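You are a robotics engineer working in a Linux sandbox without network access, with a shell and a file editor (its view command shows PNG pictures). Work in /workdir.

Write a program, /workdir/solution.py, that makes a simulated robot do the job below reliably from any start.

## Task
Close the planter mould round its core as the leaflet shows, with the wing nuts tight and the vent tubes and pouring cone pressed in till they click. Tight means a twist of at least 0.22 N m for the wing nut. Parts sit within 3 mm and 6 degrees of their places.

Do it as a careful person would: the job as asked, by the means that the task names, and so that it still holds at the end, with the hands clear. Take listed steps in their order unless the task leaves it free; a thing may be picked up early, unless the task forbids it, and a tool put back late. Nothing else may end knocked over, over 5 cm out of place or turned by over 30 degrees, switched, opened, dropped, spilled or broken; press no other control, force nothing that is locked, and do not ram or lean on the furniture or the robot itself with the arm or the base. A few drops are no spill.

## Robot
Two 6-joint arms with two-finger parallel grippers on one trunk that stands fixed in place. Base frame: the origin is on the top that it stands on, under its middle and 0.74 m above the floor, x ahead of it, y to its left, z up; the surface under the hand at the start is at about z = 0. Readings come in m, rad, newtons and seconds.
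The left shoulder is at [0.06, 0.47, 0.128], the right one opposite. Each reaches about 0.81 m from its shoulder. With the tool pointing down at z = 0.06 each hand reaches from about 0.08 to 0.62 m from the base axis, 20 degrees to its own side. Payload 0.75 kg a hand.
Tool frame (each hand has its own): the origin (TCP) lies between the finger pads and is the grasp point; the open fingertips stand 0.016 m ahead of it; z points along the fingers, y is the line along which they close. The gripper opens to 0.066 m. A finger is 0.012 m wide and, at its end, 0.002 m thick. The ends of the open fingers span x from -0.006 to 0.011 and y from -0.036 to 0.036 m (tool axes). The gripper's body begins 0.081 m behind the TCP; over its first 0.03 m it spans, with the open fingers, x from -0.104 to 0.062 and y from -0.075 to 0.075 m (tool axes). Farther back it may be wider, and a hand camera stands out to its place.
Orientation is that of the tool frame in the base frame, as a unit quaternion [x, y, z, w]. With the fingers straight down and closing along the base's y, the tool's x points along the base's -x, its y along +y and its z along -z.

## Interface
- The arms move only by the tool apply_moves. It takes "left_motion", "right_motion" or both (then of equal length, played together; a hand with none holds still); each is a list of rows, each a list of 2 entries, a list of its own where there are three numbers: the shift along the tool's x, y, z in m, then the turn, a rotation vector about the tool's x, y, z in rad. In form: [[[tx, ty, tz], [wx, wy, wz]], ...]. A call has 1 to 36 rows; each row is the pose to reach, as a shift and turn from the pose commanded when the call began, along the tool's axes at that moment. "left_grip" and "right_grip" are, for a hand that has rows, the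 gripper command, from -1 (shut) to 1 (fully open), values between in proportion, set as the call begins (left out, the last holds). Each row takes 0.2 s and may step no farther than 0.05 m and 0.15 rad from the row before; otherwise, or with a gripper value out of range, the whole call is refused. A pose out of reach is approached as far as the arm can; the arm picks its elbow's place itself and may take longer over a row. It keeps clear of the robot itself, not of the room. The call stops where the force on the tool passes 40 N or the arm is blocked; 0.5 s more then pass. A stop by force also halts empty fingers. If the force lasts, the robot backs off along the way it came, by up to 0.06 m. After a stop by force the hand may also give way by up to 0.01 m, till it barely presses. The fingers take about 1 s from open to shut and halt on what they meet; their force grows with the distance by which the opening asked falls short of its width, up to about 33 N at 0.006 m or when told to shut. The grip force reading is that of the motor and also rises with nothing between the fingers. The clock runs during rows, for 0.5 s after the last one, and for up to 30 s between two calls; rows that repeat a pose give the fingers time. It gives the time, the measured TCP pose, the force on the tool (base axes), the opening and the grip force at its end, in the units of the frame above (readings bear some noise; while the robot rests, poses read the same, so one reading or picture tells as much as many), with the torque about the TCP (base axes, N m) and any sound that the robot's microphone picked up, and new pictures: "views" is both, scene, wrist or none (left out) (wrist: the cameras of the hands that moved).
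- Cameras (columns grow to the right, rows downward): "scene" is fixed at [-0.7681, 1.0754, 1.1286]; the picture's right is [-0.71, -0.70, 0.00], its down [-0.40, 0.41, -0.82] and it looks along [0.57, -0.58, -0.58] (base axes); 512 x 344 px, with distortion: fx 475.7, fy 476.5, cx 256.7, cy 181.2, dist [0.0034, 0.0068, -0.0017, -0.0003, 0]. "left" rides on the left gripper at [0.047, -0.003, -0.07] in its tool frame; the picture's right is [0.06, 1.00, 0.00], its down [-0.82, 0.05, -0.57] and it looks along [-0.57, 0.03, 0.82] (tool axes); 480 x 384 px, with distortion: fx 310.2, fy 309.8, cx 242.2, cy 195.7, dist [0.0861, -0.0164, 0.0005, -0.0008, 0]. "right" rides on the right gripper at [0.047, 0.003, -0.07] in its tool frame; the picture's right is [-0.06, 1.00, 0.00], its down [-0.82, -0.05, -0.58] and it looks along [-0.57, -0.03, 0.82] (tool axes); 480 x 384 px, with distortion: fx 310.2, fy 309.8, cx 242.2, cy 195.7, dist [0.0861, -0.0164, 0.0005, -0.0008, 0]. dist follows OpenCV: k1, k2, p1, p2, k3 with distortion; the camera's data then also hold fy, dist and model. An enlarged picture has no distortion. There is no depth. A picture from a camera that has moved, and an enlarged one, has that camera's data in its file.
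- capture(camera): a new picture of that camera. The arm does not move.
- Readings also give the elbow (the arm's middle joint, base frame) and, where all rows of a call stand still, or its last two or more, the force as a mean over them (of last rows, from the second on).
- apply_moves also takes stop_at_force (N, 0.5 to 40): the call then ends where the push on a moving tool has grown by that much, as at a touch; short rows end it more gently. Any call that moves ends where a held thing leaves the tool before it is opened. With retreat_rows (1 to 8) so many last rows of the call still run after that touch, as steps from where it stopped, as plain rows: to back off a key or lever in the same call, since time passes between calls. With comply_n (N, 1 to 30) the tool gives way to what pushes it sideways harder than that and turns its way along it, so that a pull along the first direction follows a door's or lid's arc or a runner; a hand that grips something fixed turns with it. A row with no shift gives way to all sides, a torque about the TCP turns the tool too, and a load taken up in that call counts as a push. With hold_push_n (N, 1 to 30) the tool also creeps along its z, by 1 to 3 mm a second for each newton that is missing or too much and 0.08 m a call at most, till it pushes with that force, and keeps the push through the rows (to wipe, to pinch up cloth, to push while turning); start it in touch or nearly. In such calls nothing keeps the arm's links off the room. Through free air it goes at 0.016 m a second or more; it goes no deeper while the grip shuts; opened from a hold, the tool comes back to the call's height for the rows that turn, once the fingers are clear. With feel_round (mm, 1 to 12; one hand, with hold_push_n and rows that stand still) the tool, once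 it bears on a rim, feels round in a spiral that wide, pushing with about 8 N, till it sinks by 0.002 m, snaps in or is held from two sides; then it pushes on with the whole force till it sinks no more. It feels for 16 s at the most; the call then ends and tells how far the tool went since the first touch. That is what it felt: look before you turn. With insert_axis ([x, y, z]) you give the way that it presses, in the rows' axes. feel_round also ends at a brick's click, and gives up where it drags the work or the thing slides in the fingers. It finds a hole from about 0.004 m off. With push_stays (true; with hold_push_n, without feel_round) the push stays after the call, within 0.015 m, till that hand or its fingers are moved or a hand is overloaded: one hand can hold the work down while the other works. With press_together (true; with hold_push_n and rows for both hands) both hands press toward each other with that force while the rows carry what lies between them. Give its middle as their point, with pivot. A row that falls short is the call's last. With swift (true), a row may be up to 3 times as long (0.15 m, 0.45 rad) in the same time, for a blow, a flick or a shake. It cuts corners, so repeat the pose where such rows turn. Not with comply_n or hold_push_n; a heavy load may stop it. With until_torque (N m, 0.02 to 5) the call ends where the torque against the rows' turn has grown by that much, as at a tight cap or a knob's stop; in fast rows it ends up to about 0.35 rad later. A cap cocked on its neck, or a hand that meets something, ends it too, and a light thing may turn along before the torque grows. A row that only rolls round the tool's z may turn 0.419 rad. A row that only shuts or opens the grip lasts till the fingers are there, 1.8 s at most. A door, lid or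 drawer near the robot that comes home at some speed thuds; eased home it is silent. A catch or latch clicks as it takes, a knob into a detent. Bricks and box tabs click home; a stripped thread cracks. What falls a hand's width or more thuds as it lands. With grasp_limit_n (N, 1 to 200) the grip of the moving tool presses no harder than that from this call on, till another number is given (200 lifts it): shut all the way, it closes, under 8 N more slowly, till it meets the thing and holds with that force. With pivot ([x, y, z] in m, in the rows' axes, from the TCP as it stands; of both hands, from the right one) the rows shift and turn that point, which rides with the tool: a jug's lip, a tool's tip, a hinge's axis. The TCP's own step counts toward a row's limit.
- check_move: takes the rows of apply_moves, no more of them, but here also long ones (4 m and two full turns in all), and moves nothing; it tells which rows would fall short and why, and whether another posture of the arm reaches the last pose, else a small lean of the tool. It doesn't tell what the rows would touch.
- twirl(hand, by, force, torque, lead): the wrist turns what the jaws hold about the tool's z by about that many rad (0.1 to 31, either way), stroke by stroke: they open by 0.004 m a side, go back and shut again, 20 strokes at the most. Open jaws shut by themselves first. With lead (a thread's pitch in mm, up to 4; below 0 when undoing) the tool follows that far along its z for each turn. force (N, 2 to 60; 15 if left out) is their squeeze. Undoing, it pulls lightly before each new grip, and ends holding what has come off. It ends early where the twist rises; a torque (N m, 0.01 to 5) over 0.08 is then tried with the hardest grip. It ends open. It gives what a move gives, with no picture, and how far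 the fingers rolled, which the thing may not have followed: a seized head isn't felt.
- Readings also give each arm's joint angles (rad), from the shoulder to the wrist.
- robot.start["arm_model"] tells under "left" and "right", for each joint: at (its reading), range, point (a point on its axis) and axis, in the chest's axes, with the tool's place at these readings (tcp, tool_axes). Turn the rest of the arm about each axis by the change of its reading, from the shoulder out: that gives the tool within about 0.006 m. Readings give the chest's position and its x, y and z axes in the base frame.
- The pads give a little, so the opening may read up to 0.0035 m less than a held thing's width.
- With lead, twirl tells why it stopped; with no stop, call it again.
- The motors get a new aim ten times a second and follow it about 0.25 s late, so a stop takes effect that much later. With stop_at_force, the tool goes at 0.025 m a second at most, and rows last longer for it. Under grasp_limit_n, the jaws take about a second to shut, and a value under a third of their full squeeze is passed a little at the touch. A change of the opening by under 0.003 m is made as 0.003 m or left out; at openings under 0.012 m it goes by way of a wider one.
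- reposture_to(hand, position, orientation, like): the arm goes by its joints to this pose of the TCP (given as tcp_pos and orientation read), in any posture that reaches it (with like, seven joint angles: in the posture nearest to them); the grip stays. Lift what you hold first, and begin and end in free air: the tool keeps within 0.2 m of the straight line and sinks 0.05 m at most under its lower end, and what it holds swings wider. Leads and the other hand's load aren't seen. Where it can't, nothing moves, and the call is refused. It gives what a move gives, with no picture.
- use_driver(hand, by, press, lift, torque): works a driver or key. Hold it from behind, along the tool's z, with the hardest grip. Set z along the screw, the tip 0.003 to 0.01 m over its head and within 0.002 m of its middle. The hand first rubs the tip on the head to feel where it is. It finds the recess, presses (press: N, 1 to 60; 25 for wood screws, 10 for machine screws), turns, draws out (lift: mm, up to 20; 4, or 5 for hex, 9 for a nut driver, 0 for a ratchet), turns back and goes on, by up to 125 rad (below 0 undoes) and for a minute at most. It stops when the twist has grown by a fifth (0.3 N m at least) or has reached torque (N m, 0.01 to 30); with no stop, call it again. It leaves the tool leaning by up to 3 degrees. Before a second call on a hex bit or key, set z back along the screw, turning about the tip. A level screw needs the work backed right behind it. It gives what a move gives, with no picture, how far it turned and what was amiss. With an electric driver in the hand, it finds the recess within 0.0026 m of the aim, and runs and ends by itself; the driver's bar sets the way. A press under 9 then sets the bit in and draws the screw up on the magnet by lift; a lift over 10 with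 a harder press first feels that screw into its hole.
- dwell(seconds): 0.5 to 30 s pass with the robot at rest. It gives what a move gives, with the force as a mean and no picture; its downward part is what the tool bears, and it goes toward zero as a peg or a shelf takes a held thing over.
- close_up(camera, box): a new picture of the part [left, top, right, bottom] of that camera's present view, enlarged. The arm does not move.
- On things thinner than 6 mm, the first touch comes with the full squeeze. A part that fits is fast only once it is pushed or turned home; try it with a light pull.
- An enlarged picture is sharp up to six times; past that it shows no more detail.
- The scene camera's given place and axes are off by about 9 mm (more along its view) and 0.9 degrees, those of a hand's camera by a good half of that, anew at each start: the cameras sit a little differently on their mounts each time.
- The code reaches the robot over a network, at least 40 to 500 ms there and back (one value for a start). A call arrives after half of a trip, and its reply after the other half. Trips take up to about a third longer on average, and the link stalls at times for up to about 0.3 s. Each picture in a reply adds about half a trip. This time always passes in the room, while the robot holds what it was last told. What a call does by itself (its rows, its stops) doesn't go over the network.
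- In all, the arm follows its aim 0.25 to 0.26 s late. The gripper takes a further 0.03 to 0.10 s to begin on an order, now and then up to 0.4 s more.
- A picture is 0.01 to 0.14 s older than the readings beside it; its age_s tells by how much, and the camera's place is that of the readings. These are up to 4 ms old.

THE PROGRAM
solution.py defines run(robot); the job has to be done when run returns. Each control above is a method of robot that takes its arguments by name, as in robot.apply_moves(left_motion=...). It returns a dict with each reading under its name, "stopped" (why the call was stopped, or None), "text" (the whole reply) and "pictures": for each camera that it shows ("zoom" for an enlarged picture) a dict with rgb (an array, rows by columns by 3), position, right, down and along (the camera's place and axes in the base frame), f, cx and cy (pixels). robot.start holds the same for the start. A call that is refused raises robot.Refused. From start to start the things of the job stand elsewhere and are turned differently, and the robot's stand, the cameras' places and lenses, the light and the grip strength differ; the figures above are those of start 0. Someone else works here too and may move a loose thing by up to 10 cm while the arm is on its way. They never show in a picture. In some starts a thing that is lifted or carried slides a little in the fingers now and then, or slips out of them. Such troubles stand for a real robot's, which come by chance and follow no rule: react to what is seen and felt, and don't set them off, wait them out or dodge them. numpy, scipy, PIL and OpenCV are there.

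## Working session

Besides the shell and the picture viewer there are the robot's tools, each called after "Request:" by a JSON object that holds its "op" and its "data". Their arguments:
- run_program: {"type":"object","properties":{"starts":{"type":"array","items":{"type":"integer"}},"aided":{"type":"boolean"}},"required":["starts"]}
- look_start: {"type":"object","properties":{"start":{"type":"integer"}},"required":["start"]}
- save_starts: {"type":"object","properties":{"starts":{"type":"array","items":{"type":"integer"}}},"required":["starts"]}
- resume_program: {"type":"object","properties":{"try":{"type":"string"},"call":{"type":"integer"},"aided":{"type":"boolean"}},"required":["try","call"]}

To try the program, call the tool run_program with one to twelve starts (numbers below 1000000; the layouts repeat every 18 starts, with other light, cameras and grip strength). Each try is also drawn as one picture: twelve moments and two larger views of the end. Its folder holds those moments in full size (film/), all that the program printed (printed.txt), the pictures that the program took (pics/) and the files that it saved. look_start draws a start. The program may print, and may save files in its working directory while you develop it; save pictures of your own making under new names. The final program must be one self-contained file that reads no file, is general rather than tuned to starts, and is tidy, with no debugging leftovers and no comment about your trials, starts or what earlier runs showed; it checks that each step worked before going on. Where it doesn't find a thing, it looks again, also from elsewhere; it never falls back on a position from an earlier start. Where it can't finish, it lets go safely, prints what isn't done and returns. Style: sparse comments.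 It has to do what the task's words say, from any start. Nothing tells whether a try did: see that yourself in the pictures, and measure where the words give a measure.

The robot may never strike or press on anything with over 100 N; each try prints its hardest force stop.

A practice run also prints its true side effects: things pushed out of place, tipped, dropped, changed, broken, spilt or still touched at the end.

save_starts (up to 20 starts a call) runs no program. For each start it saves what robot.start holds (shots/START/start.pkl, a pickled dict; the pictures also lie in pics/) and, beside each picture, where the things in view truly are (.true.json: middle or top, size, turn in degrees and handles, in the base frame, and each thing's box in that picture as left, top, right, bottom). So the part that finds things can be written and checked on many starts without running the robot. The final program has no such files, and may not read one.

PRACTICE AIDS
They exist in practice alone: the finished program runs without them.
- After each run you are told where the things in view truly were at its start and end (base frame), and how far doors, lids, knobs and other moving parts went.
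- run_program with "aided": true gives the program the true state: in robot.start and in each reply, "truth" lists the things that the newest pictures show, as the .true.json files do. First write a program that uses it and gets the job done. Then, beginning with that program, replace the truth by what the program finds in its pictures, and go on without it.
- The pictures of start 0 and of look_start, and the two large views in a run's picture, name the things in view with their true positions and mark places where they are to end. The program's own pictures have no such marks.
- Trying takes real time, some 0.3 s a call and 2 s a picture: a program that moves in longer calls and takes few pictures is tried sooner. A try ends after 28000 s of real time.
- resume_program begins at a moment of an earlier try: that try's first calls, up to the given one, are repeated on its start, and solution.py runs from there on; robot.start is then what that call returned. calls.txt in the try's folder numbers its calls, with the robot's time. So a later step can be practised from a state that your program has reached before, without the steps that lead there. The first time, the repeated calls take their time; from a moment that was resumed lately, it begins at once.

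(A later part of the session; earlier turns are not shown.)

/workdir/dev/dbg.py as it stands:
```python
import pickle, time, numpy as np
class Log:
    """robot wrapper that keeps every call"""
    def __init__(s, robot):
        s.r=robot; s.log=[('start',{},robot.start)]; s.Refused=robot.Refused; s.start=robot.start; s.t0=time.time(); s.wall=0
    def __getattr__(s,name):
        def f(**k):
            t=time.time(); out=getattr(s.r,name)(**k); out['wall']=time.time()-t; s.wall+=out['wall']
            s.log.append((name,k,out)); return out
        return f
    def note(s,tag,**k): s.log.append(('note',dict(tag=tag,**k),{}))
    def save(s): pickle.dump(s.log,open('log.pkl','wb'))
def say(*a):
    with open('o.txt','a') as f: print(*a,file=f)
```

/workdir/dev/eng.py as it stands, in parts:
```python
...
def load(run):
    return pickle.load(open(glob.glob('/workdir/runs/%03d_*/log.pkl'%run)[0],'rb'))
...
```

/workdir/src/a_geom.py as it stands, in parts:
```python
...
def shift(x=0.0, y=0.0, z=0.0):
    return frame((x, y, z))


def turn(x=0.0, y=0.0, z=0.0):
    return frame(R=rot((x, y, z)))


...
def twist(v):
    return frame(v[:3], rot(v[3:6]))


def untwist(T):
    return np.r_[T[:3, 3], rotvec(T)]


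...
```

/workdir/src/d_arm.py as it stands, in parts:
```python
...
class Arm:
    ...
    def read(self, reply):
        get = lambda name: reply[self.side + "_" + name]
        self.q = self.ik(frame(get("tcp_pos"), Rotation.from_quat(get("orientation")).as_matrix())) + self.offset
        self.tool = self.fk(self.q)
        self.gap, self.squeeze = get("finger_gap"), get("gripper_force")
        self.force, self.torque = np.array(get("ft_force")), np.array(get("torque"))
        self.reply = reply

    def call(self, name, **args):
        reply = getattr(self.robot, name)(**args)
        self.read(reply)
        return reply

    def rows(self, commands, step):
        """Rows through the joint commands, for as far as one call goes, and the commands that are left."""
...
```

```bash
cd /workdir; ls runs; cat runs/013*/o.txt
```

```text
002_start1
003_start1
004_start14
005_start14
006_start14
007_start1
007_start14
007_start2
007_start3
007_start4
007_start5
008_start14
009_start14
010_start14
011_start14
013_start14
    [ -6.1  -3.3   6.9   2.  -11.5   1.8] [-2.5 -1.9  0.1]
    [ 3.7 -1.8 -6.4 -2.7  7.4  7.5] [1.4 1.  2.7]
    [ 0.3  1.9 -4.8  2.9  2.9 -0.3] [ 0.9 -0.2  0.7]
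    [-0.9  2.2  2.3  2.7 -4.  -4.4] [ 0.1 -0.4 -1.6]
    [-1.6 -0.8  1.9 -2.2  1.  -4.2] [-1.3 -0.  -0.5]
    [-1.2 -1.1 -0.2  6.5 -1.8 -0.9] [ 0.5 -0.1  1. ]
[-1.09  0.22  1.47  0.21  0.95 -2.42] [1.5 2.1 5.8] ['3.2/0.7', '3.2/0.1', '1.2/0.2', '1.7/0.1', '1.4/0.3', '1.1/0.4'] ins [ 0.1  0.9 -1. ]
    [ 2.  -6.8 10.1  0.4 -8.5 -6.2] [ 0.3  1.3 -0.4]
    [ 1.6  2.7 -6.8 -3.   4.6  3.7] [ 0.3 -0.7  0.9]
    [ 0.9  1.  -3.1  0.5  0.9  2.1] [ 0.6 -0.4  0.6]
    [-3.5  0.2  1.   5.1 -2.2 -1.2] [-0.2 -0.5 -0.2]
    [ 0.9 -0.6  1.3 -6.4  2.4 -1.6] [-1.2  0.4 -0.4]
    [ 0.7  0.1  1.1  4.9 -6.8 -5.3] [ 1.5 -0.6 -0.2]
[-1.18  0.07  1.59  0.16  1.45 -0.89] [-0.9  0.5 -1.6] ['1.4/0.5', '1.2/0.2', '0.9/0.1', '0.5/0.3', '1.3/0.4', '1.6/0.5'] ins [0.3 0.2 0.8]
    [-2.5  2.3 -2.   5.6  3.2  2.3] [ 0.   0.  -0.1]
[-1.01  0.37  1.2   0.08  1.97 -1.6 ] [-1.9  0.9  0.8] ['0.1/0.4'] ins [ 0.3 -0.9  0.5]
    [-0.9 -8.8  0.1 10.7  5.2 -9.2] [0.1 2.3 3.6]
    [ -0.5   9.6 -14.   -4.6   6.6   1.9] [ 0.3 -2.1 -0.2]
    [ 0.1 -0.8  6.1  2.8 -5.9  4. ] [ 0.5  0.3 -1.6]
    [ 0.2  0.7  3.9 -2.3  1.1  2.9] [-0.8  0.4 -1.5]
    [ 0.9 -1.  -1.6 -0.6 -1.3 -5.3] [ 0.6 -0.2  1.1]
    [-0.3 -1.1 -3.2  2.4  6.5  4.1] [-0.3  0.8  1.3]
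[-0.87  0.44  1.08 -0.32  1.51 -0.96] [-2.2 -0.2 -1. ] ['4.3/0.7', '2.1/0.4', '1.7/0.2', '1.8/0.3', '1.3/0.4', '1.6/0.4'] ins [-0.8  0.1 -1.4]
    [-3.2 -7.4  1.1 -1.  -0.6 -8.2] [-1.8 -0.4  3.4]
    [ 0.5  0.1 -5.  -1.3  2.3  5.7] [ 0.1 -0.3  1.4]
    [  1.1   0.6  16.6  -2.3 -13.8  -0.6] [ 0.3 -0.2 -5.3]
    [ -2.    2.6 -18.    5.8  18.4  -1.6] [-0.3  0.6  4.2]
    [-1.5  0.3  3.7 -1.5 -5.9 -1.5] [-0.6 -1.1 -1.3]
    [ 0.6 -0.9  5.2 -0.6  0.9 -2.7] [-0.3  1.  -1.1]
[-1.1   0.55  0.86  0.15  1.73 -0.64] [ 0.9  2.5 -0.5] ['3.9/0.5', '1.4/0.3', '5.3/0.2', '4.3/0.4', '1.8/0.2', '1.5/0.3'] ins [-1.4  0.5  0.2]
    [ 0.5 -3.9  4.9 -4.   0.4 -4.4] [-0.8  1.1  0.2]
    [-3.1  1.1 -2.1  5.3  1.9 -0.4] [-0.3 -0.3  0.4]
    [-3.  -0.  -0.3 -0.6  4.6  3.4] [-1.6  0.3  0.2]
    [ 3.5  1.4 -1.9 -3.9 -3.2 -1.7] [ 1.1 -0.6 -0.4]
    [ 1.2  0.9 -0.   1.9  2.9 -3.9] [ 0.7  0.8 -0.2]
    [-0.2  1.2  0.6 -3.6 -1.3  3.2] [-0.6 -0.4 -0.9]
[-1.3   0.42  1.1   0.28  1.78  0.53] [1.8 0.4 1. ] ['1.4/0.3', '0.6/0.3', '1.7/0.4', '1.3/0.4', '1.0/0.4', '1.2/0.3'] ins [0.1 0.4 2.2]
    [ 3.4 -1.1  2.1 -4.9  0.2  0.9] [ 0.5  0.7 -0. ]
    [ 1.2  1.7 -4.2 -1.5  3.3  1.2] [ 0.4 -0.2  0.5]
    [-1.4  3.  -4.5  4.7  0.7 -1.7] [ 0.6 -0.7 -0.2]
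    [-1.  -0.8  7.7 -1.3 -7.  -2.5] [-0.7 -0.2 -1.9]
    [ 0.1 -1.8 -7.2 -0.9  9.4 -1.4] [-0.5  0.3  3. ]
    [ 0.8  1.9 -1.9  1.  -3.1 -2.2] [ 1.1 -0.7 -0.2]
[-1.03  0.34  1.24 -0.23  1.32 -0.2 ] [-0.6 -1.4  1.4] ['0.9/0.3', '0.7/0.1', '0.9/0.2', '2.0/0.2', '3.1/0.1', '1.3/0.3'] ins [-0.8 -0.8  1. ]
    [ 2.8 -0.3 -5.7 -4.5  1.3  3.6] [ 0.9 -0.4  1.9]
    [ 3.3  3.  -1.  -1.4 -4.   2.4] [ 1.7 -0.2 -1.1]
    [-0.9  2.1  1.2  0.3  5.2 -0.7] [-1.   0.6 -1. ]
    [ -1.8  -6.2   3.1   4.9 -10.1   0.3] [ 0.6 -0.6  1.1]
    [ 1.2 -5.6  3.1 -3.8  4.5  0.1] [-1.4  1.1  2. ]
    [ 2.2  1.1  2.3 -1.8 -5.9 -0.3] [ 1.  -0.3 -1.2]
[-0.76  0.38  1.18 -0.29  1.8  -0.8 ] [-2.1  0.2 -2.9] ['2.1/0.5', '2.1/0.2', '1.5/0.5', '1.4/0.8', '2.7/0.2', '1.6/0.3'] ins [-0.6  0.4 -0.1]
    [  0.9   2.1 -12.7  -8.2   8.6   1.7] [-0.8 -1.   2. ]
    [-1.   2.5  4.1  1.8 -3.1  4.6] [-0.  -0.2 -2.2]
    [-1.3 -2.8  4.9  0.7 -2.3 -5.7] [-0.6  0.2  0. ]
    [-0.4 -4.2  2.9 -0.7 -3.1  2.9] [-0.3 -0.   1. ]
    [ 0.2  1.3 -7.2 -1.8  7.5  4.1] [-0.4 -0.   1.4]
    [ 0.7  0.8  8.2 -1.5 -8.  -4. ] [ 0.3 -0.1 -2.9]
[-1.09  0.48  1.05  0.44  1.77 -1.95] [1.6 3.2 0.5] ['2.4/0.5', '2.2/0.5', '0.6/0.2', '1.0/0.3', '1.5/0.2', '2.9/0.1'] ins [-0.8  0.5 -0.1]
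    [  1.7   6.  -10.9   2.    8.8   3.1] [1.4 0.4 0.4]
    [ 0.1  1.8  0.7  1.7 -4.8 -3.7] [ 1.  -0.3 -1.2]
    [-0.5  0.4 -1.5  1.9  1.8  0.7] [-0.   0.1  0.1]
[-0.58  0.34  1.27 -0.48  1.56 -2.49] [-1.6 -0.8  1.2] ['1.5/0.3', '1.6/0.3', '0.2/0.2'] ins [-1.  -0.2 -0.6]
    [ -2.6 -12.7   8.8  -4.   -6.1   0.8] [-1.9  0.1  3.2]
    [ -2.2   7.1 -13.    2.4  12.2   3.7] [-0.8 -0.5  0.6]
    [ 0.9  3.2  3.8 -1.  -6.2 -3.2] [ 0.7 -0.6 -2.8]
    [ 0.7 -0.8 -1.3 -1.8  1.9  0.6] [-0.1  0.3  0.6]
    [-2.  -0.8  3.1  4.  -4.   3. ] [-0.  -0.4 -0.2]
    [ 0.   0.2  1.4 -6.9  3.1 -3.5] [-1.4  0.3 -1. ]
[-1.22  0.58  0.9   0.48  1.84 -2.06] [1.7 1.7 0. ] ['3.7/0.7', '1.1/0.4', '3.0/0.0', '0.7/0.1', '0.5/0.4', '1.8/0.5'] ins [0.4 1.1 2.2]
    [-1.4 -7.1  9.2  2.2 -7.2 -5.6] [-0.9  0.7 -0.1]
    [  1.    6.1 -10.4   0.    9.6  -0.7] [ 0.9 -0.4  0.7]
    [ 0.9 -2.1  2.3 -1.8 -2.8  0.3] [0.1 0.  0.3]
[-0.73  0.13  1.56 -0.45  1.43  1.06] [-0.1 -2.  -1.5] ['1.2/0.4', '1.2/0.3', '0.3/0.2'] ins [-0.3  0.2 -0.8]
    [  0.1  -5.4  -1.2 -12.3   8.1   6.1] [-2.5  0.8  1.6]
    [ 0.9  3.5 -1.6  4.2 -3.7  1.2] [ 1.4 -0.8 -0.4]
    [-2.1 -3.7  1.1 -4.   4.8 -3.3] [-1.9  0.7  0.6]
    [ 3.8  2.9 -2.3 -1.3 -0.9 12.6] [ 1.4 -0.2 -0.3]
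    [-2.2 -3.9  5.2  9.  -2.  -7.7] [0.2 1.2 0.1]
    [-1.4  4.6 -3.6 -1.2  1.1 -2.4] [-0.3 -1.2 -0.6]
[-1.16 -0.11  1.83  0.21  1.1  -0.38] [ 1.2 -0.3 -0.1] ['3.0/0.6', '1.7/0.3', '2.1/0.3', '1.5/0.5', '1.2/0.4', '1.4/0.2'] ins [-0.3  0.4 -1.1]
    [  1.7 -11.    9.5   2.4  -6.4  -1. ] [0.1 1.6 1.8]
    [  2.5   5.4 -11.3  -6.7   9.5  -1.1] [ 0.4 -0.6  1.3]
    [ 0.9  5.  -0.9  1.4 -4.8 -2.9] [ 1.4 -0.8 -2.2]
    [-1.7 -7.6 11.8  2.3 -1.8  2.7] [-1.7  1.7  0.1]
    [-1.8  0.4 -7.8  0.5  3.5 -2.2] [-0.  -0.9  1.9]
    [-0.4  3.5 -4.4  0.9  2.5 -5.8] [ 0.4 -0.4 -0.3]
[-0.9   0.41  1.15 -0.23  1.89 -0.42] [-3.7 -0.6 -1.7] ['2.4/0.5', '1.5/0.4', '2.7/0.3', '2.4/0.3', '2.1/0.2', '0.6/0.3'] ins [-0.7 -0.2  1.4]
```

```bash
cd /workdir; cat > dev/servo4.py <<'E'
from eng import *
log=load(int(sys.argv[1])); h='left'
class R: start=log[0][2]
a=Arm(R,h); C=a.tool.copy(); S=np.array([-1,1,1,-1,1,-1]); qp=a.q; cp=a.q
for i,(n,k,o) in enumerate(log):
    if n=='apply_moves':
        r=k[h+'_motion'][-1]; C=C@twist(np.r_[r[0],r[1]]); a.read(o); qc=a.ik(C)
        if int(sys.argv[2])<=i<int(sys.argv[3]): print(i,len(k[h+'_motion']),'dcmd',np.round((qc-cp)*1e3).astype(int),'dq',np.round((a.q-qp)*1e3).astype(int),'lag',np.round((qc-a.q)*1e3).astype(int),'rd',np.abs(np.round((a.q-S*np.array(o[h+'_joint angles'])[JOINTS])*1e3)).max(),np.round(a.force).astype(int))
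        qp=a.q; cp=qc
E
cd dev; python3 servo4.py 13 1 48 | sed 's/  */ /g'
```

```text
1 12 dcmd [ -859 137 -161 192 -501 -2161] dq [ -866 138 -149 212 -498 -2165] lag [ 8 -1 -12 -21 -3 4] rd 4.0 [-3 8 -3]
2 7 dcmd [ 20 -3 139 -9 -128 -19] dq [ 18 0 113 -10 -116 -23] lag [ 9 -4 14 -20 -15 8] rd 3.0 [ 1 -2 5]
3 1 dcmd [-15 -20 7 2 -12 0] dq [-10 -1 13 5 -19 -6] lag [ 4 -23 8 -23 -8 14] rd 2.0 [ 4 -7 0]
4 1 dcmd [ 13 -2 -24 -9 15 17] dq [ 3 -4 -2 -6 4 8] lag [ 14 -21 -15 -26 2 23] rd 2.0 [-1 0 -6]
5 1 dcmd [ 0 22 -5 9 3 0] dq [ 1 0 -7 0 7 4] lag [ 12 1 -13 -17 -2 19] rd 2.0 [-6 10 -4]
6 1 dcmd [ -9 2 20 3 -11 -14] dq [ 1 3 0 5 -5 0] lag [ 2 1 7 -19 -8 5] rd 2.0 [1 0 4]
7 1 dcmd [ -1 -21 2 -8 8 -4] dq [ 0 0 2 -9 3 -3] lag [ 2 -21 7 -19 -3 4] rd 3.0 [ 6 -9 1]
8 1 dcmd [-1 -1 0 12 -9 0] dq [-1 -1 3 16 -4 -6] lag [ 2 -21 4 -22 -8 10] rd 2.0 [ 6 -7 0]
9 6 dcmd [ 8 25 29 -4 -35 -4] dq [ 0 5 28 -6 -38 -3] lag [ 10 0 4 -20 -5 9] rd 2.0 [ 0 -2 4]
10 2 dcmd [ 3 -32 -172 -24 175 46] dq [ 3 -15 -149 -23 167 41] lag [ 10 -17 -19 -21 4 15] rd 2.0 [ 0 0 -5]
11 13 dcmd [-100 -148 130 -18 505 1522] dq [ -92 -149 108 -22 502 1522] lag [ 2 -16 2 -18 7 16] rd 1.0 [ 4 -10 4]
12 7 dcmd [ -2 25 133 4 -134 -30] dq [ -2 12 121 -2 -119 -14] lag [ 2 -4 13 -11 -9 0] rd 2.0 [ 2 -1 4]
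13 1 dcmd [ 11 -27 10 0 -9 -6] dq [ 0 -10 17 3 -13 -10] lag [ 13 -21 7 -15 -4 4] rd 2.0 [ 3 -10 3]
14 1 dcmd [ 1 23 -25 -9 12 13] dq [ 1 2 -4 -4 4 2] lag [ 14 0 -14 -20 4 16] rd 1.0 [-4 8 -5]
15 1 dcmd [ 1 1 -3 0 1 0] dq [ 4 1 -4 -5 3 3] lag [ 10 0 -13 -16 2 12] rd 1.0 [-4 8 -4]
16 1 dcmd [-13 0 19 11 -9 0] dq [-4 1 0 12 -5 0] lag [ 2 -1 6 -16 -3 12] rd 1.0 [ 1 -1 4]
17 1 dcmd [ 10 -20 1 -13 9 0] dq [ 0 -1 0 -11 9 4] lag [ 12 -20 7 -17 -3 8] rd 1.0 [ 2 -11 2]
18 1 dcmd [ 1 0 1 11 -14 -15] dq [ 0 -2 3 7 -16 -12] lag [ 13 -18 5 -13 -1 5] rd 2.0 [ 3 -9 3]
19 6 dcmd [ 0 26 33 -8 -29 0] dq [ 1 9 33 -4 -29 2] lag [ 12 0 5 -17 -1 4] rd 1.0 [ 1 -2 5]
20 2 dcmd [ 3 -28 -184 0 177 36] dq [ 1 -9 -167 -2 177 25] lag [ 14 -19 -11 -15 -1 15] rd 1.0 [-1 0 -5]
21 8 dcmd [ 165 345 -409 -69 517 -729] dq [ 167 326 -410 -65 510 -707] lag [ 12 0 -10 -19 6 -8] rd 2.0 [-6 10 -6]
22 8 dcmd [ -11 -34 172 -11 -142 -23] dq [ 2 -16 156 -17 -138 -27] lag [ -1 -18 6 -13 2 -4] rd 3.0 [ 6 -11 3]
23 6 dcmd [ -3 23 37 4 -36 0] dq [ -3 -1 44 6 -41 -8] lag [ -1 6 -1 -14 6 4] rd 2.0 [ 2 -1 4]
24 2 dcmd [ 11 16 -218 11 192 33] dq [ -1 18 -202 6 194 27] lag [ 11 4 -17 -9 4 9] rd 3.0 [-8 11 -6]
25 7 dcmd [ 151 76 -138 -423 -471 570] dq [ 152 84 -158 -407 -453 564] lag [ 11 -4 3 -25 -14 15] rd 2.0 [-10 12 -6]
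26 8 dcmd [ -12 -49 204 -5 -151 56] dq [ -1 -23 191 -16 -158 64] lag [ -1 -30 17 -14 -7 7] rd 2.0 [ 11 -12 5]
27 1 dcmd [ -1 -9 0 17 12 -19] dq [ 0 -18 14 15 -1 -11] lag [ -1 -20 3 -13 7 -1] rd 4.0 [ 11 -11 3]
28 1 dcmd [ -1 30 -32 -10 7 0] dq [ -1 10 -20 -7 13 -2] lag [ -1 -1 -9 -16 1 1] rd 5.0 [-9 11 -5]
29 1 dcmd [ 0 -21 24 9 -13 14] dq [ 0 -2 2 5 -7 1] lag [ -1 -21 13 -12 -5 14] rd 3.0 [ 6 -6 2]
30 1 dcmd [ 0 21 4 -8 8 3] dq [-1 2 6 -2 2 8] lag [ -1 -1 11 -19 1 8] rd 2.0 [ 1 -1 4]
31 1 dcmd [ 10 -21 -19 0 -9 -15] dq [ 1 0 2 -3 -8 -9] lag [ 8 -23 -10 -16 0 3] rd 1.0 [ 2 -2 -3]
32 1 dcmd [ 0 -1 -3 8 13 14] dq [-1 -1 -9 5 15 1] lag [ 8 -22 -4 -13 -1 15] rd 1.0 [-2 1 -5]
33 5 dcmd [ 0 -1 66 -9 -53 16] dq [ 0 -3 46 -1 -48 23] lag [ 8 -20 16 -22 -6 9] rd 1.0 [ 8 -10 4]
34 2 dcmd [ 2 44 -226 -3 186 -79] dq [ 0 18 -194 -6 175 -72] lag [ 10 6 -16 -19 5 2] rd 2.0 [-10 10 -7]
35 6 dcmd [-246 156 -309 496 264 410] dq [-240 170 -329 490 274 405] lag [ 5 -8 4 -13 -5 7] rd 2.0 [-8 17 -8]
36 9 dcmd [ 13 -90 279 -16 -194 -40] dq [ 8 -65 265 -10 -189 -24] lag [ 10 -32 17 -19 -10 -9] rd 2.0 [ 9 -16 5]
37 1 dcmd [-12 -7 1 -1 0 -8] dq [ -4 -8 6 0 -3 -14] lag [ 1 -32 12 -20 -7 -3] rd 3.0 [ 5 -8 0]
38 1 dcmd [ 10 0 -23 -2 9 16] dq [ -1 -1 -22 1 16 6] lag [ 12 -32 11 -23 -14 6] rd 2.0 [-3 2 -5]
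39 2 dcmd [ 0 22 32 -2 -20 0] dq [ 3 -2 35 -8 -32 1] lag [ 9 -8 8 -16 -2 6] rd 2.0 [ 1 -6 4]
40 1 dcmd [-11 3 -36 12 26 0] dq [ -1 2 -22 7 24 0] lag [ -2 -8 -6 -12 -1 6] rd 2.0 [-7 13 -6]
41 1 dcmd [ -2 0 21 -7 -13 0] dq [-2 1 -1 -1 -7 1] lag [ -1 -9 16 -18 -7 5] rd 2.0 [ 2 -4 5]
42 1 dcmd [ 10 -20 5 0 8 -10] dq [ 0 -2 12 -3 3 -1] lag [ 9 -26 10 -16 -1 -5] rd 2.0 [ 8 -15 4]
43 4 dcmd [ 0 -6 46 8 -54 -9] dq [ 0 -6 47 7 -53 -8] lag [ 9 -27 9 -15 -3 -6] rd 2.0 [ 9 -17 4]
44 2 dcmd [ 2 88 -316 1 239 43] dq [ -1 68 -305 4 238 31] lag [ 12 -7 -2 -19 -3 6] rd 3.0 [-8 16 -9]
45 10 dcmd [-208 -191 338 132 4 1191] dq [-201 -171 329 126 2 1185] lag [ 5 -27 7 -13 0 11] rd 2.0 [ 5 -16 5]
46 8 dcmd [ 12 -20 163 -17 -148 -48] dq [ 3 -17 159 -7 -141 -35] lag [ 13 -31 12 -23 -7 -2] rd 1.0 [ 4 -15 4]
47 1 dcmd [ 1 -4 5 -4 0 -4] dq [ 4 -5 7 -9 -1 -4] lag [ 10 -30 10 -17 -6 -3] rd 1.0 [ 4 -15 3]
```

```bash
cd /workdir; cat > solution.py <<'E'
import sys; sys.path.insert(0,'/workdir/dev')
from eng import *
from dbg import *
def run(robot):
    r=Log(robot); rng=np.random.default_rng(0)
    try:
        a=Arm(r,'left'); C=a.tool.copy()
        def go(T,t,n=1,hold=0,**k):
            nonlocal C
            u=untwist(inv(C)@T); rows=[[(u[:3]*i/n).tolist(),(u[3:]*i/n).tolist()] for i in range(1,n+1)]
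            a.call('apply_moves',left_motion=rows+rows[-1:]*hold,**k); C=T
            say(t,np.round((a.ik(C)-a.q)*1e3).astype(int),np.round((C[:3,3]-a.tool[:3,3])*1e3,1),np.round(a.force).astype(int))
        T=shift(.30,.05,.2)@turn(z=-1)@turn(y=np.pi)
        go(T,'far',n=12)
        for i in range(2): go(shift(z=-.02)@C,'down',n=2)
        for i in range(10): go(shift(z=-.0003)@C,'z.3')
        for i in range(10): go(shift(z=-.001)@C,'z1')
        for i in range(6): go(shift(z=-.004)@C,'z4')
        for i in range(6): go(shift(z=-.004)@C,'z4 n4',n=4)
        go(shift(z=.08)@C,'up',n=3)
        for i in range(6): go(shift(z=-.004)@C,'z4 stop',stop_at_force=35)
        for i in range(6): go(shift(z=-.004)@C,'z4 hold',hold=3)
    finally: r.save()
E
```

```text
(no output)
```

Request:
{"op": "run_program", "data": {"starts": [14], "aided": true}}

```text
start 14: the program ran to its end; ended at 47 s after 48 calls; force stops 0; side effects: none; picture: runs/014_start14/film.png
truly, at the start (base frame, m): mould plate middle [0.31, 0.008, 0.063], turned -90.0 degrees; mould core middle [0.5, 0.069, 0.035], turned 166.0 degrees; mould quarter middle [0.344, 0.511, 0.045], turned 125.0 degrees; flange clip middle [0.247, 0.384, 0.047], turned 90.0 degrees; mould quarter middle [0.335, 0.284, 0.045], turned 125.0 degrees; flange clip middle [0.299, 0.384, 0.047], turned 90.0 degrees; mould quarter middle [0.445, 0.174, 0.045], turned -114.0 degrees; flange clip middle [0.351, 0.384, 0.047], turned 90.0 degrees; mould quarter middle [0.525, 0.322, 0.045], turned 26.0 degrees; flange clip middle [0.403, 0.384, 0.047], turned 90.0 degrees; mould lid middle [0.265, -0.198, 0.015], turned -94.0 degrees; wing nut middle [0.22, -0.31, 0.009], turned 176.0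 degrees; vent tube middle [0.438, 0.05, 0.007], turned 73.0 degrees; wing nut middle [0.419, -0.5, 0.009], turned 51.0 degrees; vent tube middle [0.319, -0.477, 0.007], turned 73.0 degrees; wing nut middle [0.263, -0.47, 0.009], turned -113.0 degrees
truly, at the end (base frame, m): mould plate middle [0.31, 0.008, 0.063], turned -90.0 degrees; mould core middle [0.5, 0.069, 0.035], turned 166.0 degrees; mould quarter middle [0.344, 0.511, 0.045], turned 125.0 degrees; flange clip middle [0.247, 0.384, 0.047], turned 90.0 degrees; mould quarter middle [0.335, 0.284, 0.045], turned 125.0 degrees; flange clip middle [0.299, 0.384, 0.047], turned 90.0 degrees; mould quarter middle [0.445, 0.174, 0.045], turned -114.0 degrees; flange clip middle [0.351, 0.384, 0.047], turned 90.0 degrees; mould quarter middle [0.525, 0.322, 0.045], turned 26.0 degrees; flange clip middle [0.403, 0.384, 0.047], turned 90.0 degrees; mould lid middle [0.265, -0.198, 0.015], turned -94.0 degrees; wing nut middle [0.22, -0.31, 0.009], turned 176.0 degrees; vent tube middle [0.438, 0.05, 0.007], turned 73.0 degrees; wing nut middle [0.419, -0.5, 0.009], turned 51.0 degrees; vent tube middle [0.319, -0.477, 0.007], turned 73.0 degrees; wing nut middle [0.263, -0.47, 0.009], turned -113.0 degrees
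```

```bash
cd /workdir; cat $(ls -d runs/*|tail -1)/o.txt
```

```text
far [  7  -5  -4 -15  -5  14] [ 1.  -1.   3.5] [-7 12 -6]
down [  6 -11   7 -16  -4   9] [-0.7  1.   3.2] [ 4 -7  5]
down [  6 -10  11 -15  -3   8] [-0.9  1.7  1.5] [ 1 -4  3]
z.3 [  6 -10  10 -15  -3   8] [-0.8  1.7  1.6] [ 2 -4  3]
z.3 [  7 -12  15 -16  -8   8] [-0.9  1.7  1.4] [ 2 -4  4]
z.3 [  7 -12  15 -16  -8   8] [-0.9  1.7  1.4] [ 2 -5  3]
z.3 [  6 -12  15 -16  -8   8] [-0.9  1.6  1.2] [ 2 -4  3]
z.3 [  7 -11  13 -16  -7   8] [-0.8  1.5  1.4] [ 3 -5  4]
z.3 [  7 -11  13 -16  -7   8] [-0.8  1.5  1.3] [ 2 -5  3]
z.3 [  6 -11  13 -16  -8   8] [-0.8  1.4  1.1] [ 2 -4  4]
z.3 [  6 -10  13 -16  -8   8] [-0.8  1.3  0.9] [ 2 -4  4]
z.3 [  6 -12  14 -16  -7   8] [-1.1  1.5  1.4] [ 2 -6  4]
z.3 [  6 -11   6 -16  -3   8] [-0.8  0.7  3.5] [ 4 -7  4]
z1 [  6  -9   5 -16  -1   8] [-0.9  0.8  2.9] [ 3 -7  3]
z1 [  6  -9   6 -16  -2   8] [-0.8  0.9  2.5] [ 2 -5  3]
z1 [  6  -9  10 -16  -5   8] [-0.8  1.   1.6] [ 3 -6  3]
z1 [  6 -11  13 -16  -7   8] [-1.   1.3  1.4] [ 2 -6  4]
z1 [  6 -10  12 -16  -8   8] [-0.9  1.1  1. ] [ 4 -5  3]
z1 [  6 -10  14 -16  -9   8] [-1.1  1.1  0.6] [ 2 -5  3]
z1 [  5 -10  13 -16  -8   8] [-1.2  1.1  1.1] [ 2 -5  3]
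z1 [  5  -9  12 -16  -8   8] [-1.1  0.9  0.8] [ 1 -5  3]
z1 [  5  -8   8 -15  -3   7] [-1.2  1.   1.3] [ 1 -5  4]
z1 [  5  -9  13 -16  -9   8] [-1.2  0.9  0.6] [ 2 -5  3]
z4 [  5  -6   8 -15  -4   8] [-1.   0.7  0.6] [ 2 -4  3]
z4 [  5  -6   8 -15  -5   8] [-1.   0.6  0.2] [ 2 -4  4]
z4 [  4  -2  10 -14  -4   7] [-1.3  1.  -1.8] [ 0 -2  4]
z4 [  4  -2   8 -14  -4   7] [-1.2  0.8 -1.8] [ 1 -3  4]
z4 [  5  -2   6 -15  -4   8] [-0.9  0.4 -0.9] [0 0 4]
z4 [  4  -2   7 -14  -2   8] [-1.3  0.9 -1.1] [0 0 3]
z4 n4 [  4  -5  14 -14  -6   8] [-1.8  1.7 -1.6] [ 1 -1  4]
z4 n4 [  4  -4   8 -14  -5   7] [-1.2  0.4 -0.4] [ 1 -4  4]
z4 n4 [  4  -4  14 -14  -8   8] [-1.8  1.4 -2.5] [ 0 -2  4]
z4 n4 [  3  -7  15 -14 -10   5] [-1.8  1.1 -1.4] [-1  0  3]
z4 n4 [  4  -3   9 -14  -7   6] [-1.2  0.3 -1. ] [ 1 -2  4]
z4 n4 [  4  -4  13 -14  -6   8] [-2.   1.4 -1.8] [ 1 -2  4]
up [  4 -20 -19 -15   6   5] [ 0.1 -2.  15.2] [-1  1 -5]
z4 stop [  5 -19  -4 -15  -5   6] [-0.2 -1.3 10.4] [ 0 -2 -2]
z4 stop [  4 -19  10 -15  -5   6] [-1.6  1.1  6.2] [ 5 -8  3]
z4 stop [  4 -18   7 -15  -3   6] [-1.6  0.8  6.6] [  6 -10   3]
z4 stop [  4 -19  12 -15  -6   6] [-1.7  1.1  5.8] [ 5 -9  3]
z4 stop [  4 -16  12 -15  -6   6] [-1.9  1.2  4.1] [ 4 -7  4]
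z4 stop [  4 -17  10 -16  -6   6] [-1.8  0.7  5.1] [ 5 -8  4]
z4 hold [  5 -15   6 -16  -3   7] [-1.3  0.5  5.5] [ 4 -5  2]
z4 hold [  4 -14  10 -15  -5   6] [-1.7  0.6  3.8] [ 4 -8  3]
z4 hold [  4 -13  10 -15  -4   6] [-1.7  0.9  3. ] [ 4 -6  3]
z4 hold [  4 -12  15 -15 -10   7] [-1.7  0.9  1.2] [ 3 -6  3]
z4 hold [  4 -10  15 -16  -9   7] [-1.8  0.9  0.7] [ 3 -4  4]
z4 hold [  4  -8  14 -15  -8   7] [-1.9  0.9 -0.3] [ 2 -4  3]
```

```bash
cd /workdir; cat > solution.py <<'E'
import sys; sys.path.insert(0,'/workdir/dev')
from eng import *
from dbg import *
def run(robot):
    r=Log(robot); rng=np.random.default_rng(0)
    try:
        a=Arm(r,'left'); C=a.tool.copy()
        def go(T,n=1,hold=0,**k):
            nonlocal C
            u=untwist(inv(C)@T); rows=[[(u[:3]*i/n).tolist(),(u[3:]*i/n).tolist()] for i in range(1,n+1)]
            a.call('apply_moves',left_motion=rows+rows[-1:]*hold,**k); C=T
        T=shift(.30,.05,.2)@turn(z=-1)@turn(y=np.pi)
        go(T,n=12); go(shift(z=-.03)@C,n=2)
        for js in ([0,4],[3,2]):
            q0=a.q.copy(); c0=a.ik(C); out=[]
            seq=list(range(1,15))+list(range(13,-15,-1))
            for s in seq:
                d=np.zeros(6); d[js]=s*1.2e-3
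                if js[1]==2: d[2]*=1.6
                go(a.fk(c0+d)); out.append((a.q-q0)*1e3)
            out=np.array(out); say('cmd',' '.join('%d'%round(1.2*s) for s in seq))
            for j in range(6): say('j%d'%(j+1),' '.join('%d'%round(x) for x in out[:,j]))
    finally: r.save()
E
```

```text
(no output)
```

Request:
{"op": "run_program", "data": {"starts": [2,3], "aided": true}}

```text
start 2: the program ran to its end; ended at 67 s after 86 calls; force stops 0; side effects: none; picture: runs/015_start2/film.png
truly, at the start (base frame, m): mould plate middle [0.287, 0.007, 0.063], turned 180.0 degrees; mould core middle [0.461, -0.077, 0.035], turned 121.0 degrees; mould quarter middle [0.381, 0.21, 0.045], turned -9.0 degrees; flange clip middle [0.228, 0.402, 0.047], turned 105.0 degrees; mould quarter middle [0.59, 0.389, 0.045], turned 169.0 degrees; mould quarter middle [0.101, 0.143, 0.045], turned -170.0 degrees; flange clip middle [0.329, 0.429, 0.047], turned 105.0 degrees; mould quarter middle [0.271, 0.214, 0.045], turned 42.0 degrees; flange clip middle [0.379, 0.442, 0.047], turned 105.0 degrees; mould lid middle [0.286, -0.197, 0.015], turned -88.0 degrees; wing nut middle [0.1, -0.267, 0.009], turned 35.0 degrees; vent tube middle [0.494, 0.031, 0.006], turned -87.0 degrees; wing nut middle [0.341, -0.316, 0.009], turned 101.0 degrees; vent tube middle [0.163, -0.224, 0.007], turned 97.0 degrees; vent tube middle [0.211, -0.332, 0.007], turned 133.0 degrees; wing nut middle [0.073, -0.323, 0.009], turned 176.0 degrees
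truly, at the end (base frame, m): mould plate middle [0.287, 0.007, 0.063], turned 180.0 degrees; mould core middle [0.461, -0.077, 0.035], turned 121.0 degrees; mould quarter middle [0.381, 0.21, 0.045], turned -9.0 degrees; flange clip middle [0.228, 0.402, 0.047], turned 105.0 degrees; mould quarter middle [0.59, 0.389, 0.045], turned 169.0 degrees; flange clip middle [0.279, 0.415, 0.047], turned 105.0 degrees; mould quarter middle [0.101, 0.143, 0.045], turned -170.0 degrees; flange clip middle [0.329, 0.429, 0.047], turned 105.0 degrees; mould quarter middle [0.271, 0.214, 0.045], turned 42.0 degrees; flange clip middle [0.379, 0.442, 0.047], turned 105.0 degrees; mould lid middle [0.286, -0.197, 0.015], turned -88.0 degrees; wing nut middle [0.1, -0.267, 0.009], turned 35.0 degrees; vent tube middle [0.494, 0.031, 0.006], turned -87.0 degrees; wing nut middle [0.341, -0.316, 0.009], turned 101.0 degrees; vent tube middle [0.163, -0.224, 0.007], turned 97.0 degrees; vent tube middle [0.211, -0.332, 0.007], turned 133.0 degrees

start 3: the program ran to its end; ended at 75 s after 86 calls; force stops 0; side effects: none; picture: runs/015_start3/film.png
truly, at the start (base frame, m): mould plate middle [0.285, 0.02, 0.063], turned 167.0 degrees; mould core middle [0.47, -0.034, 0.035], turned -32.0 degrees; mould quarter middle [0.231, 0.222, 0.045], turned -58.0 degrees; mould quarter middle [0.022, 0.331, 0.045], turned 49.0 degrees; flange clip middle [0.305, 0.392, 0.047], turned 95.0 degrees; mould quarter middle [0.408, 0.23, 0.045], turned -45.0 degrees; flange clip middle [0.356, 0.396, 0.047], turned 95.0 degrees; mould quarter middle [0.597, 0.331, 0.045], turned -50.0 degrees; flange clip middle [0.408, 0.401, 0.047], turned 95.0 degrees;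 mould lid middle [0.152, -0.24, 0.015], turned 31.0 degrees; wing nut middle [0.51, -0.267, 0.009], turned -19.0 degrees; vent tube middle [0.332, -0.348, 0.007], turned 136.0 degrees; wing nut middle [0.327, -0.147, 0.009], turned -90.0 degrees; vent tube middle [0.309, -0.265, 0.007], turned -132.0 degrees; wing nut middle [0.517, -0.101, 0.009], turned 174.0 degrees; vent tube middle [0.354, -0.427, 0.007], turned -93.0 degrees
truly, at the end (base frame, m): mould plate middle [0.285, 0.02, 0.063], turned 167.0 degrees; mould core middle [0.47, -0.034, 0.035], turned -32.0 degrees; mould quarter middle [0.231, 0.222, 0.045], turned -58.0 degrees; flange clip middle [0.253, 0.387, 0.047], turned 95.0 degrees; mould quarter middle [0.022, 0.331, 0.045], turned 49.0 degrees; flange clip middle [0.305, 0.392, 0.047], turned 95.0 degrees; mould quarter middle [0.408, 0.23, 0.045], turned -45.0 degrees; flange clip middle [0.356, 0.396, 0.047], turned 95.0 degrees; mould quarter middle [0.597, 0.331, 0.045], turned -50.0 degrees; flange clip middle [0.408, 0.401, 0.047], turned 95.0 degrees; mould lid middle [0.152, -0.24, 0.015], turned 31.0 degrees; wing nut middle [0.51, -0.267, 0.009], turned -19.0 degrees; vent tube middle [0.332, -0.348, 0.007], turned 136.0 degrees; wing nut middle [0.327, -0.147, 0.009], turned -90.0 degrees; vent tube middle [0.309, -0.265, 0.007], turned -132.0 degrees; wing nut middle [0.517, -0.101, 0.009], turned 174.0 degrees
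```

```bash
cd /workdir; for d in $(ls -d runs/*|tail -2); do cat $d/o.txt; done
```

```text
cmd 1 2 4 5 6 7 8 10 11 12 13 14 16 17 16 14 13 12 11 10 8 7 6 5 4 2 1 0 -1 -2 -4 -5 -6 -7 -8 -10 -11 -12 -13 -14 -16 -17
j1 0 1 1 1 1 1 1 2 2 2 2 2 2 2 2 2 3 3 2 3 3 3 3 3 3 3 3 3 3 3 3 4 4 3 3 3 2 2 3 3 3 3
j2 0 -1 -1 1 -2 -2 -1 0 1 1 1 1 2 1 1 0 2 2 1 1 0 0 2 2 3 2 3 3 3 3 3 3 4 3 3 3 3 3 3 3 3 4
j3 2 7 8 7 13 14 13 15 12 12 12 12 12 13 14 15 13 13 14 14 17 17 13 13 13 13 12 14 14 13 13 14 13 15 16 15 16 16 18 18 17 18
j4 0 1 0 0 -4 -4 -3 -1 -1 -1 -1 -1 -1 -1 -1 -1 -2 -2 1 -1 -1 -1 -1 -1 -1 0 0 1 1 1 1 -1 -1 0 1 1 4 1 0 0 0 0
j5 -2 -3 -3 -1 -4 -5 -2 3 7 7 7 7 7 6 6 5 8 8 7 5 1 1 5 5 5 3 3 1 1 1 1 -4 -4 -6 -9 -8 -9 -14 -16 -16 -16 -22
j6 0 1 2 2 1 1 1 0 0 0 0 0 0 0 0 0 1 1 0 -2 -2 -2 -2 -2 -2 -2 -1 -2 -2 -2 -2 -3 -3 -3 -3 -4 -6 -7 -6 -6 -6 -6
cmd 1 2 4 5 6 7 8 10 11 12 13 14 16 17 16 14 13 12 11 10 8 7 6 5 4 2 1 0 -1 -2 -4 -5 -6 -7 -8 -10 -11 -12 -13 -14 -16 -17
j1 0 -1 -1 -1 -1 -1 -2 -3 -4 -6 -6 -6 -6 -7 -7 -8 -8 -8 -8 -8 -8 -8 -8 -9 -8 -8 -8 -7 -6 -6 -6 -6 -6 -6 -6 -5 -5 -5 -6 -6 -5 -5
j2 -2 -1 -1 -1 -3 -3 -1 -2 -2 0 -1 1 0 0 -1 0 1 0 2 4 2 2 3 3 2 2 3 5 7 8 7 8 11 9 9 9 9 9 9 10 12 12
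j3 4 1 2 2 7 7 6 15 23 22 22 21 24 26 27 25 25 26 24 21 24 23 22 22 22 23 20 15 12 10 11 10 4 6 6 4 3 5 3 -2 -6 -6
j4 0 2 2 2 2 3 5 7 8 13 16 16 16 16 16 17 15 15 15 15 15 15 15 15 13 11 10 6 3 3 4 4 3 0 1 -2 -2 -3 -2 -2 -3 -10
j5 -7 1 0 0 -7 -5 5 -2 -6 3 2 2 -1 -2 -2 2 5 6 7 8 4 5 5 6 5 4 7 9 10 12 10 11 15 9 7 9 9 8 8 11 15 11
j6 0 -1 2 2 0 2 1 1 3 3 2 2 2 2 2 0 3 1 1 1 1 1 1 0 -1 -1 -1 -2 -2 -1 -2 -2 -1 -1 -2 -1 -1 -2 -1 -1 -3 -3
cmd 1 2 4 5 6 7 8 10 11 12 13 14 16 17 16 14 13 12 11 10 8 7 6 5 4 2 1 0 -1 -2 -4 -5 -6 -7 -8 -10 -11 -12 -13 -14 -16 -17
j1 0 0 0 0 0 0 0 1 4 4 6 6 8 9 10 10 9 9 9 9 9 9 9 6 5 5 4 3 -1 -1 -2 -2 -2 -4 -6 -6 -8 -8 -9 -13 -15 -16
j2 0 -1 0 0 0 0 0 0 -1 1 0 0 -1 -1 -1 -1 0 -1 0 0 0 1 1 -1 -1 -1 -1 -1 -1 -1 -1 0 0 0 -1 -1 0 -1 -1 -1 0 0
j3 2 3 2 1 2 2 2 2 4 3 5 6 7 10 10 10 9 10 8 8 7 6 5 10 10 10 11 11 10 10 10 9 9 9 10 10 8 10 11 9 8 8
j4 0 0 -1 -1 -1 0 0 0 0 0 -1 -1 -1 0 0 0 1 1 1 1 0 0 0 1 1 1 1 1 2 2 1 0 0 0 0 0 0 -2 -2 0 2 3
j5 -1 -2 0 0 0 2 2 2 2 3 3 3 3 2 7 7 8 8 9 9 9 9 9 -6 -7 -7 -7 -7 -5 -5 -4 -16 -16 -16 -16 -16 -15 -22 -23 -20 -19 -20
j6 0 0 3 3 3 3 3 4 7 6 8 6 5 5 5 5 5 5 5 5 4 5 7 6 5 5 6 6 6 6 7 7 7 7 6 6 5 8 7 6 7 6
cmd 1 2 4 5 6 7 8 10 11 12 13 14 16 17 16 14 13 12 11 10 8 7 6 5 4 2 1 0 -1 -2 -4 -5 -6 -7 -8 -10 -11 -12 -13 -14 -16 -17
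j1 0 -1 -1 -1 -1 -1 -1 -1 -1 -2 -2 -3 -2 -2 -2 -1 -1 -2 -2 -2 -2 -2 -2 -2 -2 -2 -2 -3 -3 -3 -3 -3 -3 -3 -3 -3 -3 -3 -3 -4 -3 -4
j2 0 0 2 -2 0 1 0 1 -1 -1 0 -2 -1 -1 -2 0 -1 -3 -2 -2 0 -2 -1 0 0 -1 -2 -1 -1 -2 -1 -1 -1 -1 -2 -1 -1 -1 -3 -1 -2 -3
j3 0 1 -2 10 8 6 7 7 19 21 19 28 27 28 29 27 29 31 28 27 15 19 16 12 12 12 14 5 4 5 4 3 2 1 -9 -10 -10 -14 -17 -25 -24 -24
j4 0 -1 -1 -1 5 4 5 5 4 7 7 7 14 14 14 13 12 13 9 9 8 8 8 3 4 4 2 2 2 -4 -3 -3 -4 -4 -4 -12 -14 -14 -14 -12 -16 -15
j5 0 -6 -2 -11 0 2 0 0 -9 -4 -3 -10 -8 -8 -9 -6 -8 -11 -6 -5 2 -2 -1 2 -7 -6 -8 0 1 -12 -9 -9 -6 -5 1 2 -4 -3 -3 4 2 1
j6 0 0 0 -1 -1 -1 -1 -1 -1 -2 -2 -3 -2 -2 -2 -2 1 0 1 1 0 0 0 0 1 0 0 0 0 0 0 0 0 0 0 -1 0 -2 0 -1 0 -1
```

```bash
cd /workdir/dev; cat > servo5.py <<'E'
from eng import *
for s in (2,3):
  log=pickle.load(open('/workdir/runs/015_start%d/log.pkl'%s,'rb')); h='left'; S=np.array([-1,1,1,-1,1,-1])
  Q=np.array([S*np.array(o[h+'_joint angles'])[JOINTS] for n,k,o in log[2:45]])
  P=np.array([o[h+'_tcp_pos'] for n,k,o in log[2:45]])
  F=np.array([o[h+'_ft_force'] for n,k,o in log[2:45]])
  print(Q[0])
  for j in range(6): print('j%d'%(j+1),' '.join('%d'%round(x*1e3) for x in Q[1:,j]-Q[0,j]))
  for j in range(3): print('xyz'[j],' '.join('%.1f'%(x*1e3) for x in P[1:,j]-P[0,j]))
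  for j in range(3): print('F'+'xyz'[j],' '.join('%d'%round(x) for x in F[1:,j]))
  print([o['chest position'] for n,k,o in log[2:8]],[o['chest axes'][0] for n,k,o in log[2:8]])
print(log[10][1],log[10][2]['text'])
E
python3 servo5.py
```

```text
[-1.023  0.433  1.101  0.009  1.569 -0.063]
j1 0 0 0 0 2 2 2 2 2 2 2 2 2 2 2 2 2 2 2 2 2 2 2 2 2 2 2 2 2 2 2 2 2 2 2 2 2 2 2 2 2 2
j2 0 -2 -2 -2 -2 -2 -2 0 0 0 0 0 0 0 0 0 0 0 0 0 0 0 2 2 2 2 2 2 2 2 3 3 3 3 3 3 3 3 3 3 3 3
j3 2 7 9 11 13 13 14 14 14 14 14 14 14 14 14 14 14 14 14 16 16 16 14 13 13 13 14 13 13 13 13 14 14 14 14 14 14 16 16 16 16 20
j4 0 0 0 0 -4 -4 -4 0 0 0 0 0 0 0 0 0 0 0 0 0 0 -2 -2 -2 -2 0 1 1 1 1 1 0 0 0 1 1 3 1 1 1 1 1
j5 0 -2 -2 -2 -2 -2 -2 5 7 7 7 5 5 5 7 7 7 7 7 5 4 4 7 7 5 5 4 2 2 2 2 -3 -5 -5 -7 -9 -9 -12 -14 -14 -14 -23
j6 0 2 2 4 4 4 4 0 0 0 0 0 0 0 0 0 0 0 0 0 0 0 0 0 0 0 0 0 0 0 -2 -2 -2 -2 -3 -3 -5 -5 -5 -5 -5 -5
x 0.0 0.0 -0.2 -0.3 -1.0 -1.1 -1.2 -1.2 -1.2 -1.2 -1.2 -1.2 -1.1 -1.2 -1.2 -1.2 -1.2 -1.2 -1.2 -0.9 -0.8 -0.8 -0.8 -0.7 -0.7 -0.4 -0.1 0.0 0.1 0.1 0.1 0.5 0.5 0.6 0.9 0.8 0.8 1.2 1.2 1.2 1.2 2.0
y 0.1 0.8 1.1 1.2 1.4 1.4 1.6 3.4 3.5 3.5 3.5 3.5 3.5 3.6 3.7 3.8 3.8 3.8 3.8 3.7 3.5 3.5 3.6 3.6 3.5 3.3 3.2 3.1 3.1 3.0 3.0 2.3 2.1 2.0 1.9 1.8 1.7 0.9 0.8 0.8 0.7 -0.2
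z -0.4 -1.6 -2.1 -2.5 -3.0 -3.2 -3.5 -4.4 -4.4 -4.4 -4.5 -4.5 -4.6 -4.6 -4.7 -4.8 -4.8 -4.8 -4.8 -5.1 -5.2 -5.2 -5.1 -5.1 -5.2 -5.3 -5.4 -5.4 -5.5 -5.5 -5.5 -5.8 -5.9 -6.0 -6.1 -6.1 -6.1 -6.5 -6.6 -6.6 -6.6 -7.4
Fx 2 4 3 4 4 3 3 -3 -2 -2 -2 3 0 1 -2 1 -2 -2 -2 1 2 -3 -5 -1 -1 2 1 -2 0 1 -4 1 1 2 2 3 -2 4 0 1 -1 7
Fy 4 1 2 0 0 3 0 11 9 9 8 1 6 3 8 4 9 10 12 3 2 12 16 8 9 6 7 12 10 10 15 7 7 8 7 8 13 5 10 10 13 3
Fz 10 12 12 12 11 8 11 5 5 5 6 9 6 9 6 7 6 6 5 8 9 2 3 6 6 7 8 4 6 6 3 8 7 8 7 7 5 7 5 5 4 9
[[-0.0002, -0.0001, 0.1278], [-0.0002, -0.0001, 0.1278], [-0.0002, -0.0001, 0.1278], [-0.0002, -0.0001, 0.1278], [-0.0002, -0.0001, 0.1278], [-0.0002, -0.0001, 0.1278]] [[1.0, 0.0, 0.0], [1.0, 0.0, 0.0], [1.0, 0.0, 0.0], [1.0, 0.0, 0.0], [1.0, 0.0, 0.0], [1.0, 0.0, 0.0]]
[-1.049  0.454  1.121  0.003  1.571 -0.059]
j1 0 0 0 0 0 0 0 0 4 4 5 5 7 9 9 9 9 9 9 9 9 9 9 7 5 5 5 4 0 0 -2 -2 -2 -5 -7 -7 -9 -9 -9 -14 -16 -16
j2 0 0 -2 0 0 0 -2 -2 -2 -2 -2 -2 -2 -2 -2 -2 -2 -2 -2 -2 -2 -2 -2 -2 -2 -2 -2 -2 -2 -2 -2 -2 -2 -2 -2 -2 -2 -2 -2 -2 -2 -2
j3 1 1 1 1 1 1 1 1 3 5 5 6 6 10 10 10 10 10 8 8 8 6 6 8 8 10 8 8 8 8 8 8 8 8 8 8 8 8 8 8 8 8
j4 0 0 0 0 0 0 0 0 0 0 0 0 0 0 0 0 2 2 2 2 -1 -1 -1 -1 -1 -1 -1 -1 0 0 2 2 2 2 2 2 2 0 0 2 2 2
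j5 0 0 0 0 0 2 3 2 2 2 2 2 2 3 7 7 9 9 9 9 9 9 9 -5 -5 -5 -5 -5 -5 -5 -4 -16 -16 -16 -16 -16 -16 -21 -21 -21 -19 -21
j6 0 1 3 3 3 3 3 5 7 7 7 7 7 7 7 7 7 7 7 5 7 7 7 7 7 7 7 7 7 7 7 7 7 7 7 7 7 7 7 7 7 7
x -0.1 -0.2 -0.4 -0.4 -0.4 -0.6 -0.6 -0.1 1.1 0.9 1.5 1.5 2.2 2.5 2.2 2.2 2.4 2.3 2.4 2.3 2.0 2.3 2.3 2.1 2.0 2.0 1.4 0.9 -0.5 -0.6 -1.2 0.0 0.0 -1.1 -1.9 -1.9 -2.7 -2.7 -2.8 -4.4 -5.1 -5.1
y 0.0 0.1 0.2 0.1 0.1 0.7 0.7 1.0 1.9 2.0 2.8 2.9 3.5 4.4 5.2 5.2 5.5 5.6 5.5 5.4 4.9 4.8 4.7 2.1 2.1 2.1 1.8 1.5 0.8 0.8 0.9 -1.6 -1.6 -2.3 -2.5 -2.5 -3.1 -4.2 -4.2 -5.0 -5.3 -5.6
z -0.4 -0.5 -0.5 -0.5 -0.6 -0.6 -0.6 -0.6 -0.7 -1.3 -1.8 -1.9 -1.7 -2.6 -2.6 -2.6 -2.5 -2.4 -2.3 -2.2 -2.1 -2.3 -2.2 -2.5 -2.6 -2.6 -2.7 -2.6 -2.6 -2.6 -2.5 -2.5 -2.5 -2.7 -2.6 -2.6 -2.4 -2.7 -2.8 -2.5 -2.4 -2.3
Fx 1 2 -2 2 2 -1 4 0 1 1 4 3 4 2 0 -1 -2 -3 -4 0 -5 -5 -1 6 4 1 0 0 1 -1 -3 4 3 2 0 0 0 4 4 0 -3 0
Fy -2 -5 1 -5 -4 1 -6 -1 -4 -4 -6 -7 -7 -3 0 -1 4 7 8 3 8 8 3 -8 -7 -1 3 1 -1 2 6 -6 -5 -3 1 0 1 -6 -6 2 8 0
Fz 1 2 0 2 2 0 3 -1 1 1 3 2 2 0 0 0 -2 -4 -3 0 -4 -3 -1 3 3 -1 -2 -1 1 -1 -3 2 2 0 0 0 -1 3 2 -1 -4 0
[[-0.0001, -0.0, 0.1279], [-0.0001, -0.0, 0.1279], [-0.0001, -0.0, 0.1279], [-0.0001, -0.0, 0.1279], [-0.0001, -0.0, 0.1279], [-0.0001, -0.0, 0.1279]] [[1.0, 0.0, 0.0], [1.0, 0.0, 0.0], [1.0, 0.0, 0.0], [1.0, 0.0, 0.0], [1.0, 0.0, 0.0], [1.0, 0.0, 0.0]]
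{'left_motion': [[[0.0002099196759677152, 0.0005898225257294221, -1.4086967972670728e-07], [-5.095206477606183e-05, 0.0011989662957562605, -0.0011999514723251244]]]} time_s: 10.8
left_tcp_pos: [0.3019, 0.0514, 0.1706]
left_orientation: [0.476, 0.879, 0.003, -0.002]
left_ft_force: [-0.1, -1.0, -0.7]
left_torque: [-0.05, 0.0, 0.08]
left_finger_gap: 0.066
left_gripper_force: 0.0
left_joint angles: [1.049, 0.452, 0.0, 1.122, -0.003, 1.573, 0.054]
left_elbow: [0.152, 0.31, 0.3721]
right_tcp_pos: [0.3119, -0.1667, 0.2568]
right_orientation: [-0.004, 1.0, -0.008, -0.008]
right_ft_force: [-0.9, 0.3, -1.0]
right_torque: [-0.09, 0.03, -0.02]
right_finger_gap: 0.066
right_gripper_force: 0.0
right_joint angles: [0.878, 0.141, 0.0, 1.297, 0.002, 1.726, 0.871]
right_elbow: [0.1249, -0.392, 0.4169]
left joints allow a turn about the tool's z of: [2.967, -2.967]
chest position: [-0.0001, -0.0, 0.1279]
chest axes: [[1.0, 0.0, 0.0], [0.0, 1.0, 0.0], [0.0, 0.0, 1.0]]
```

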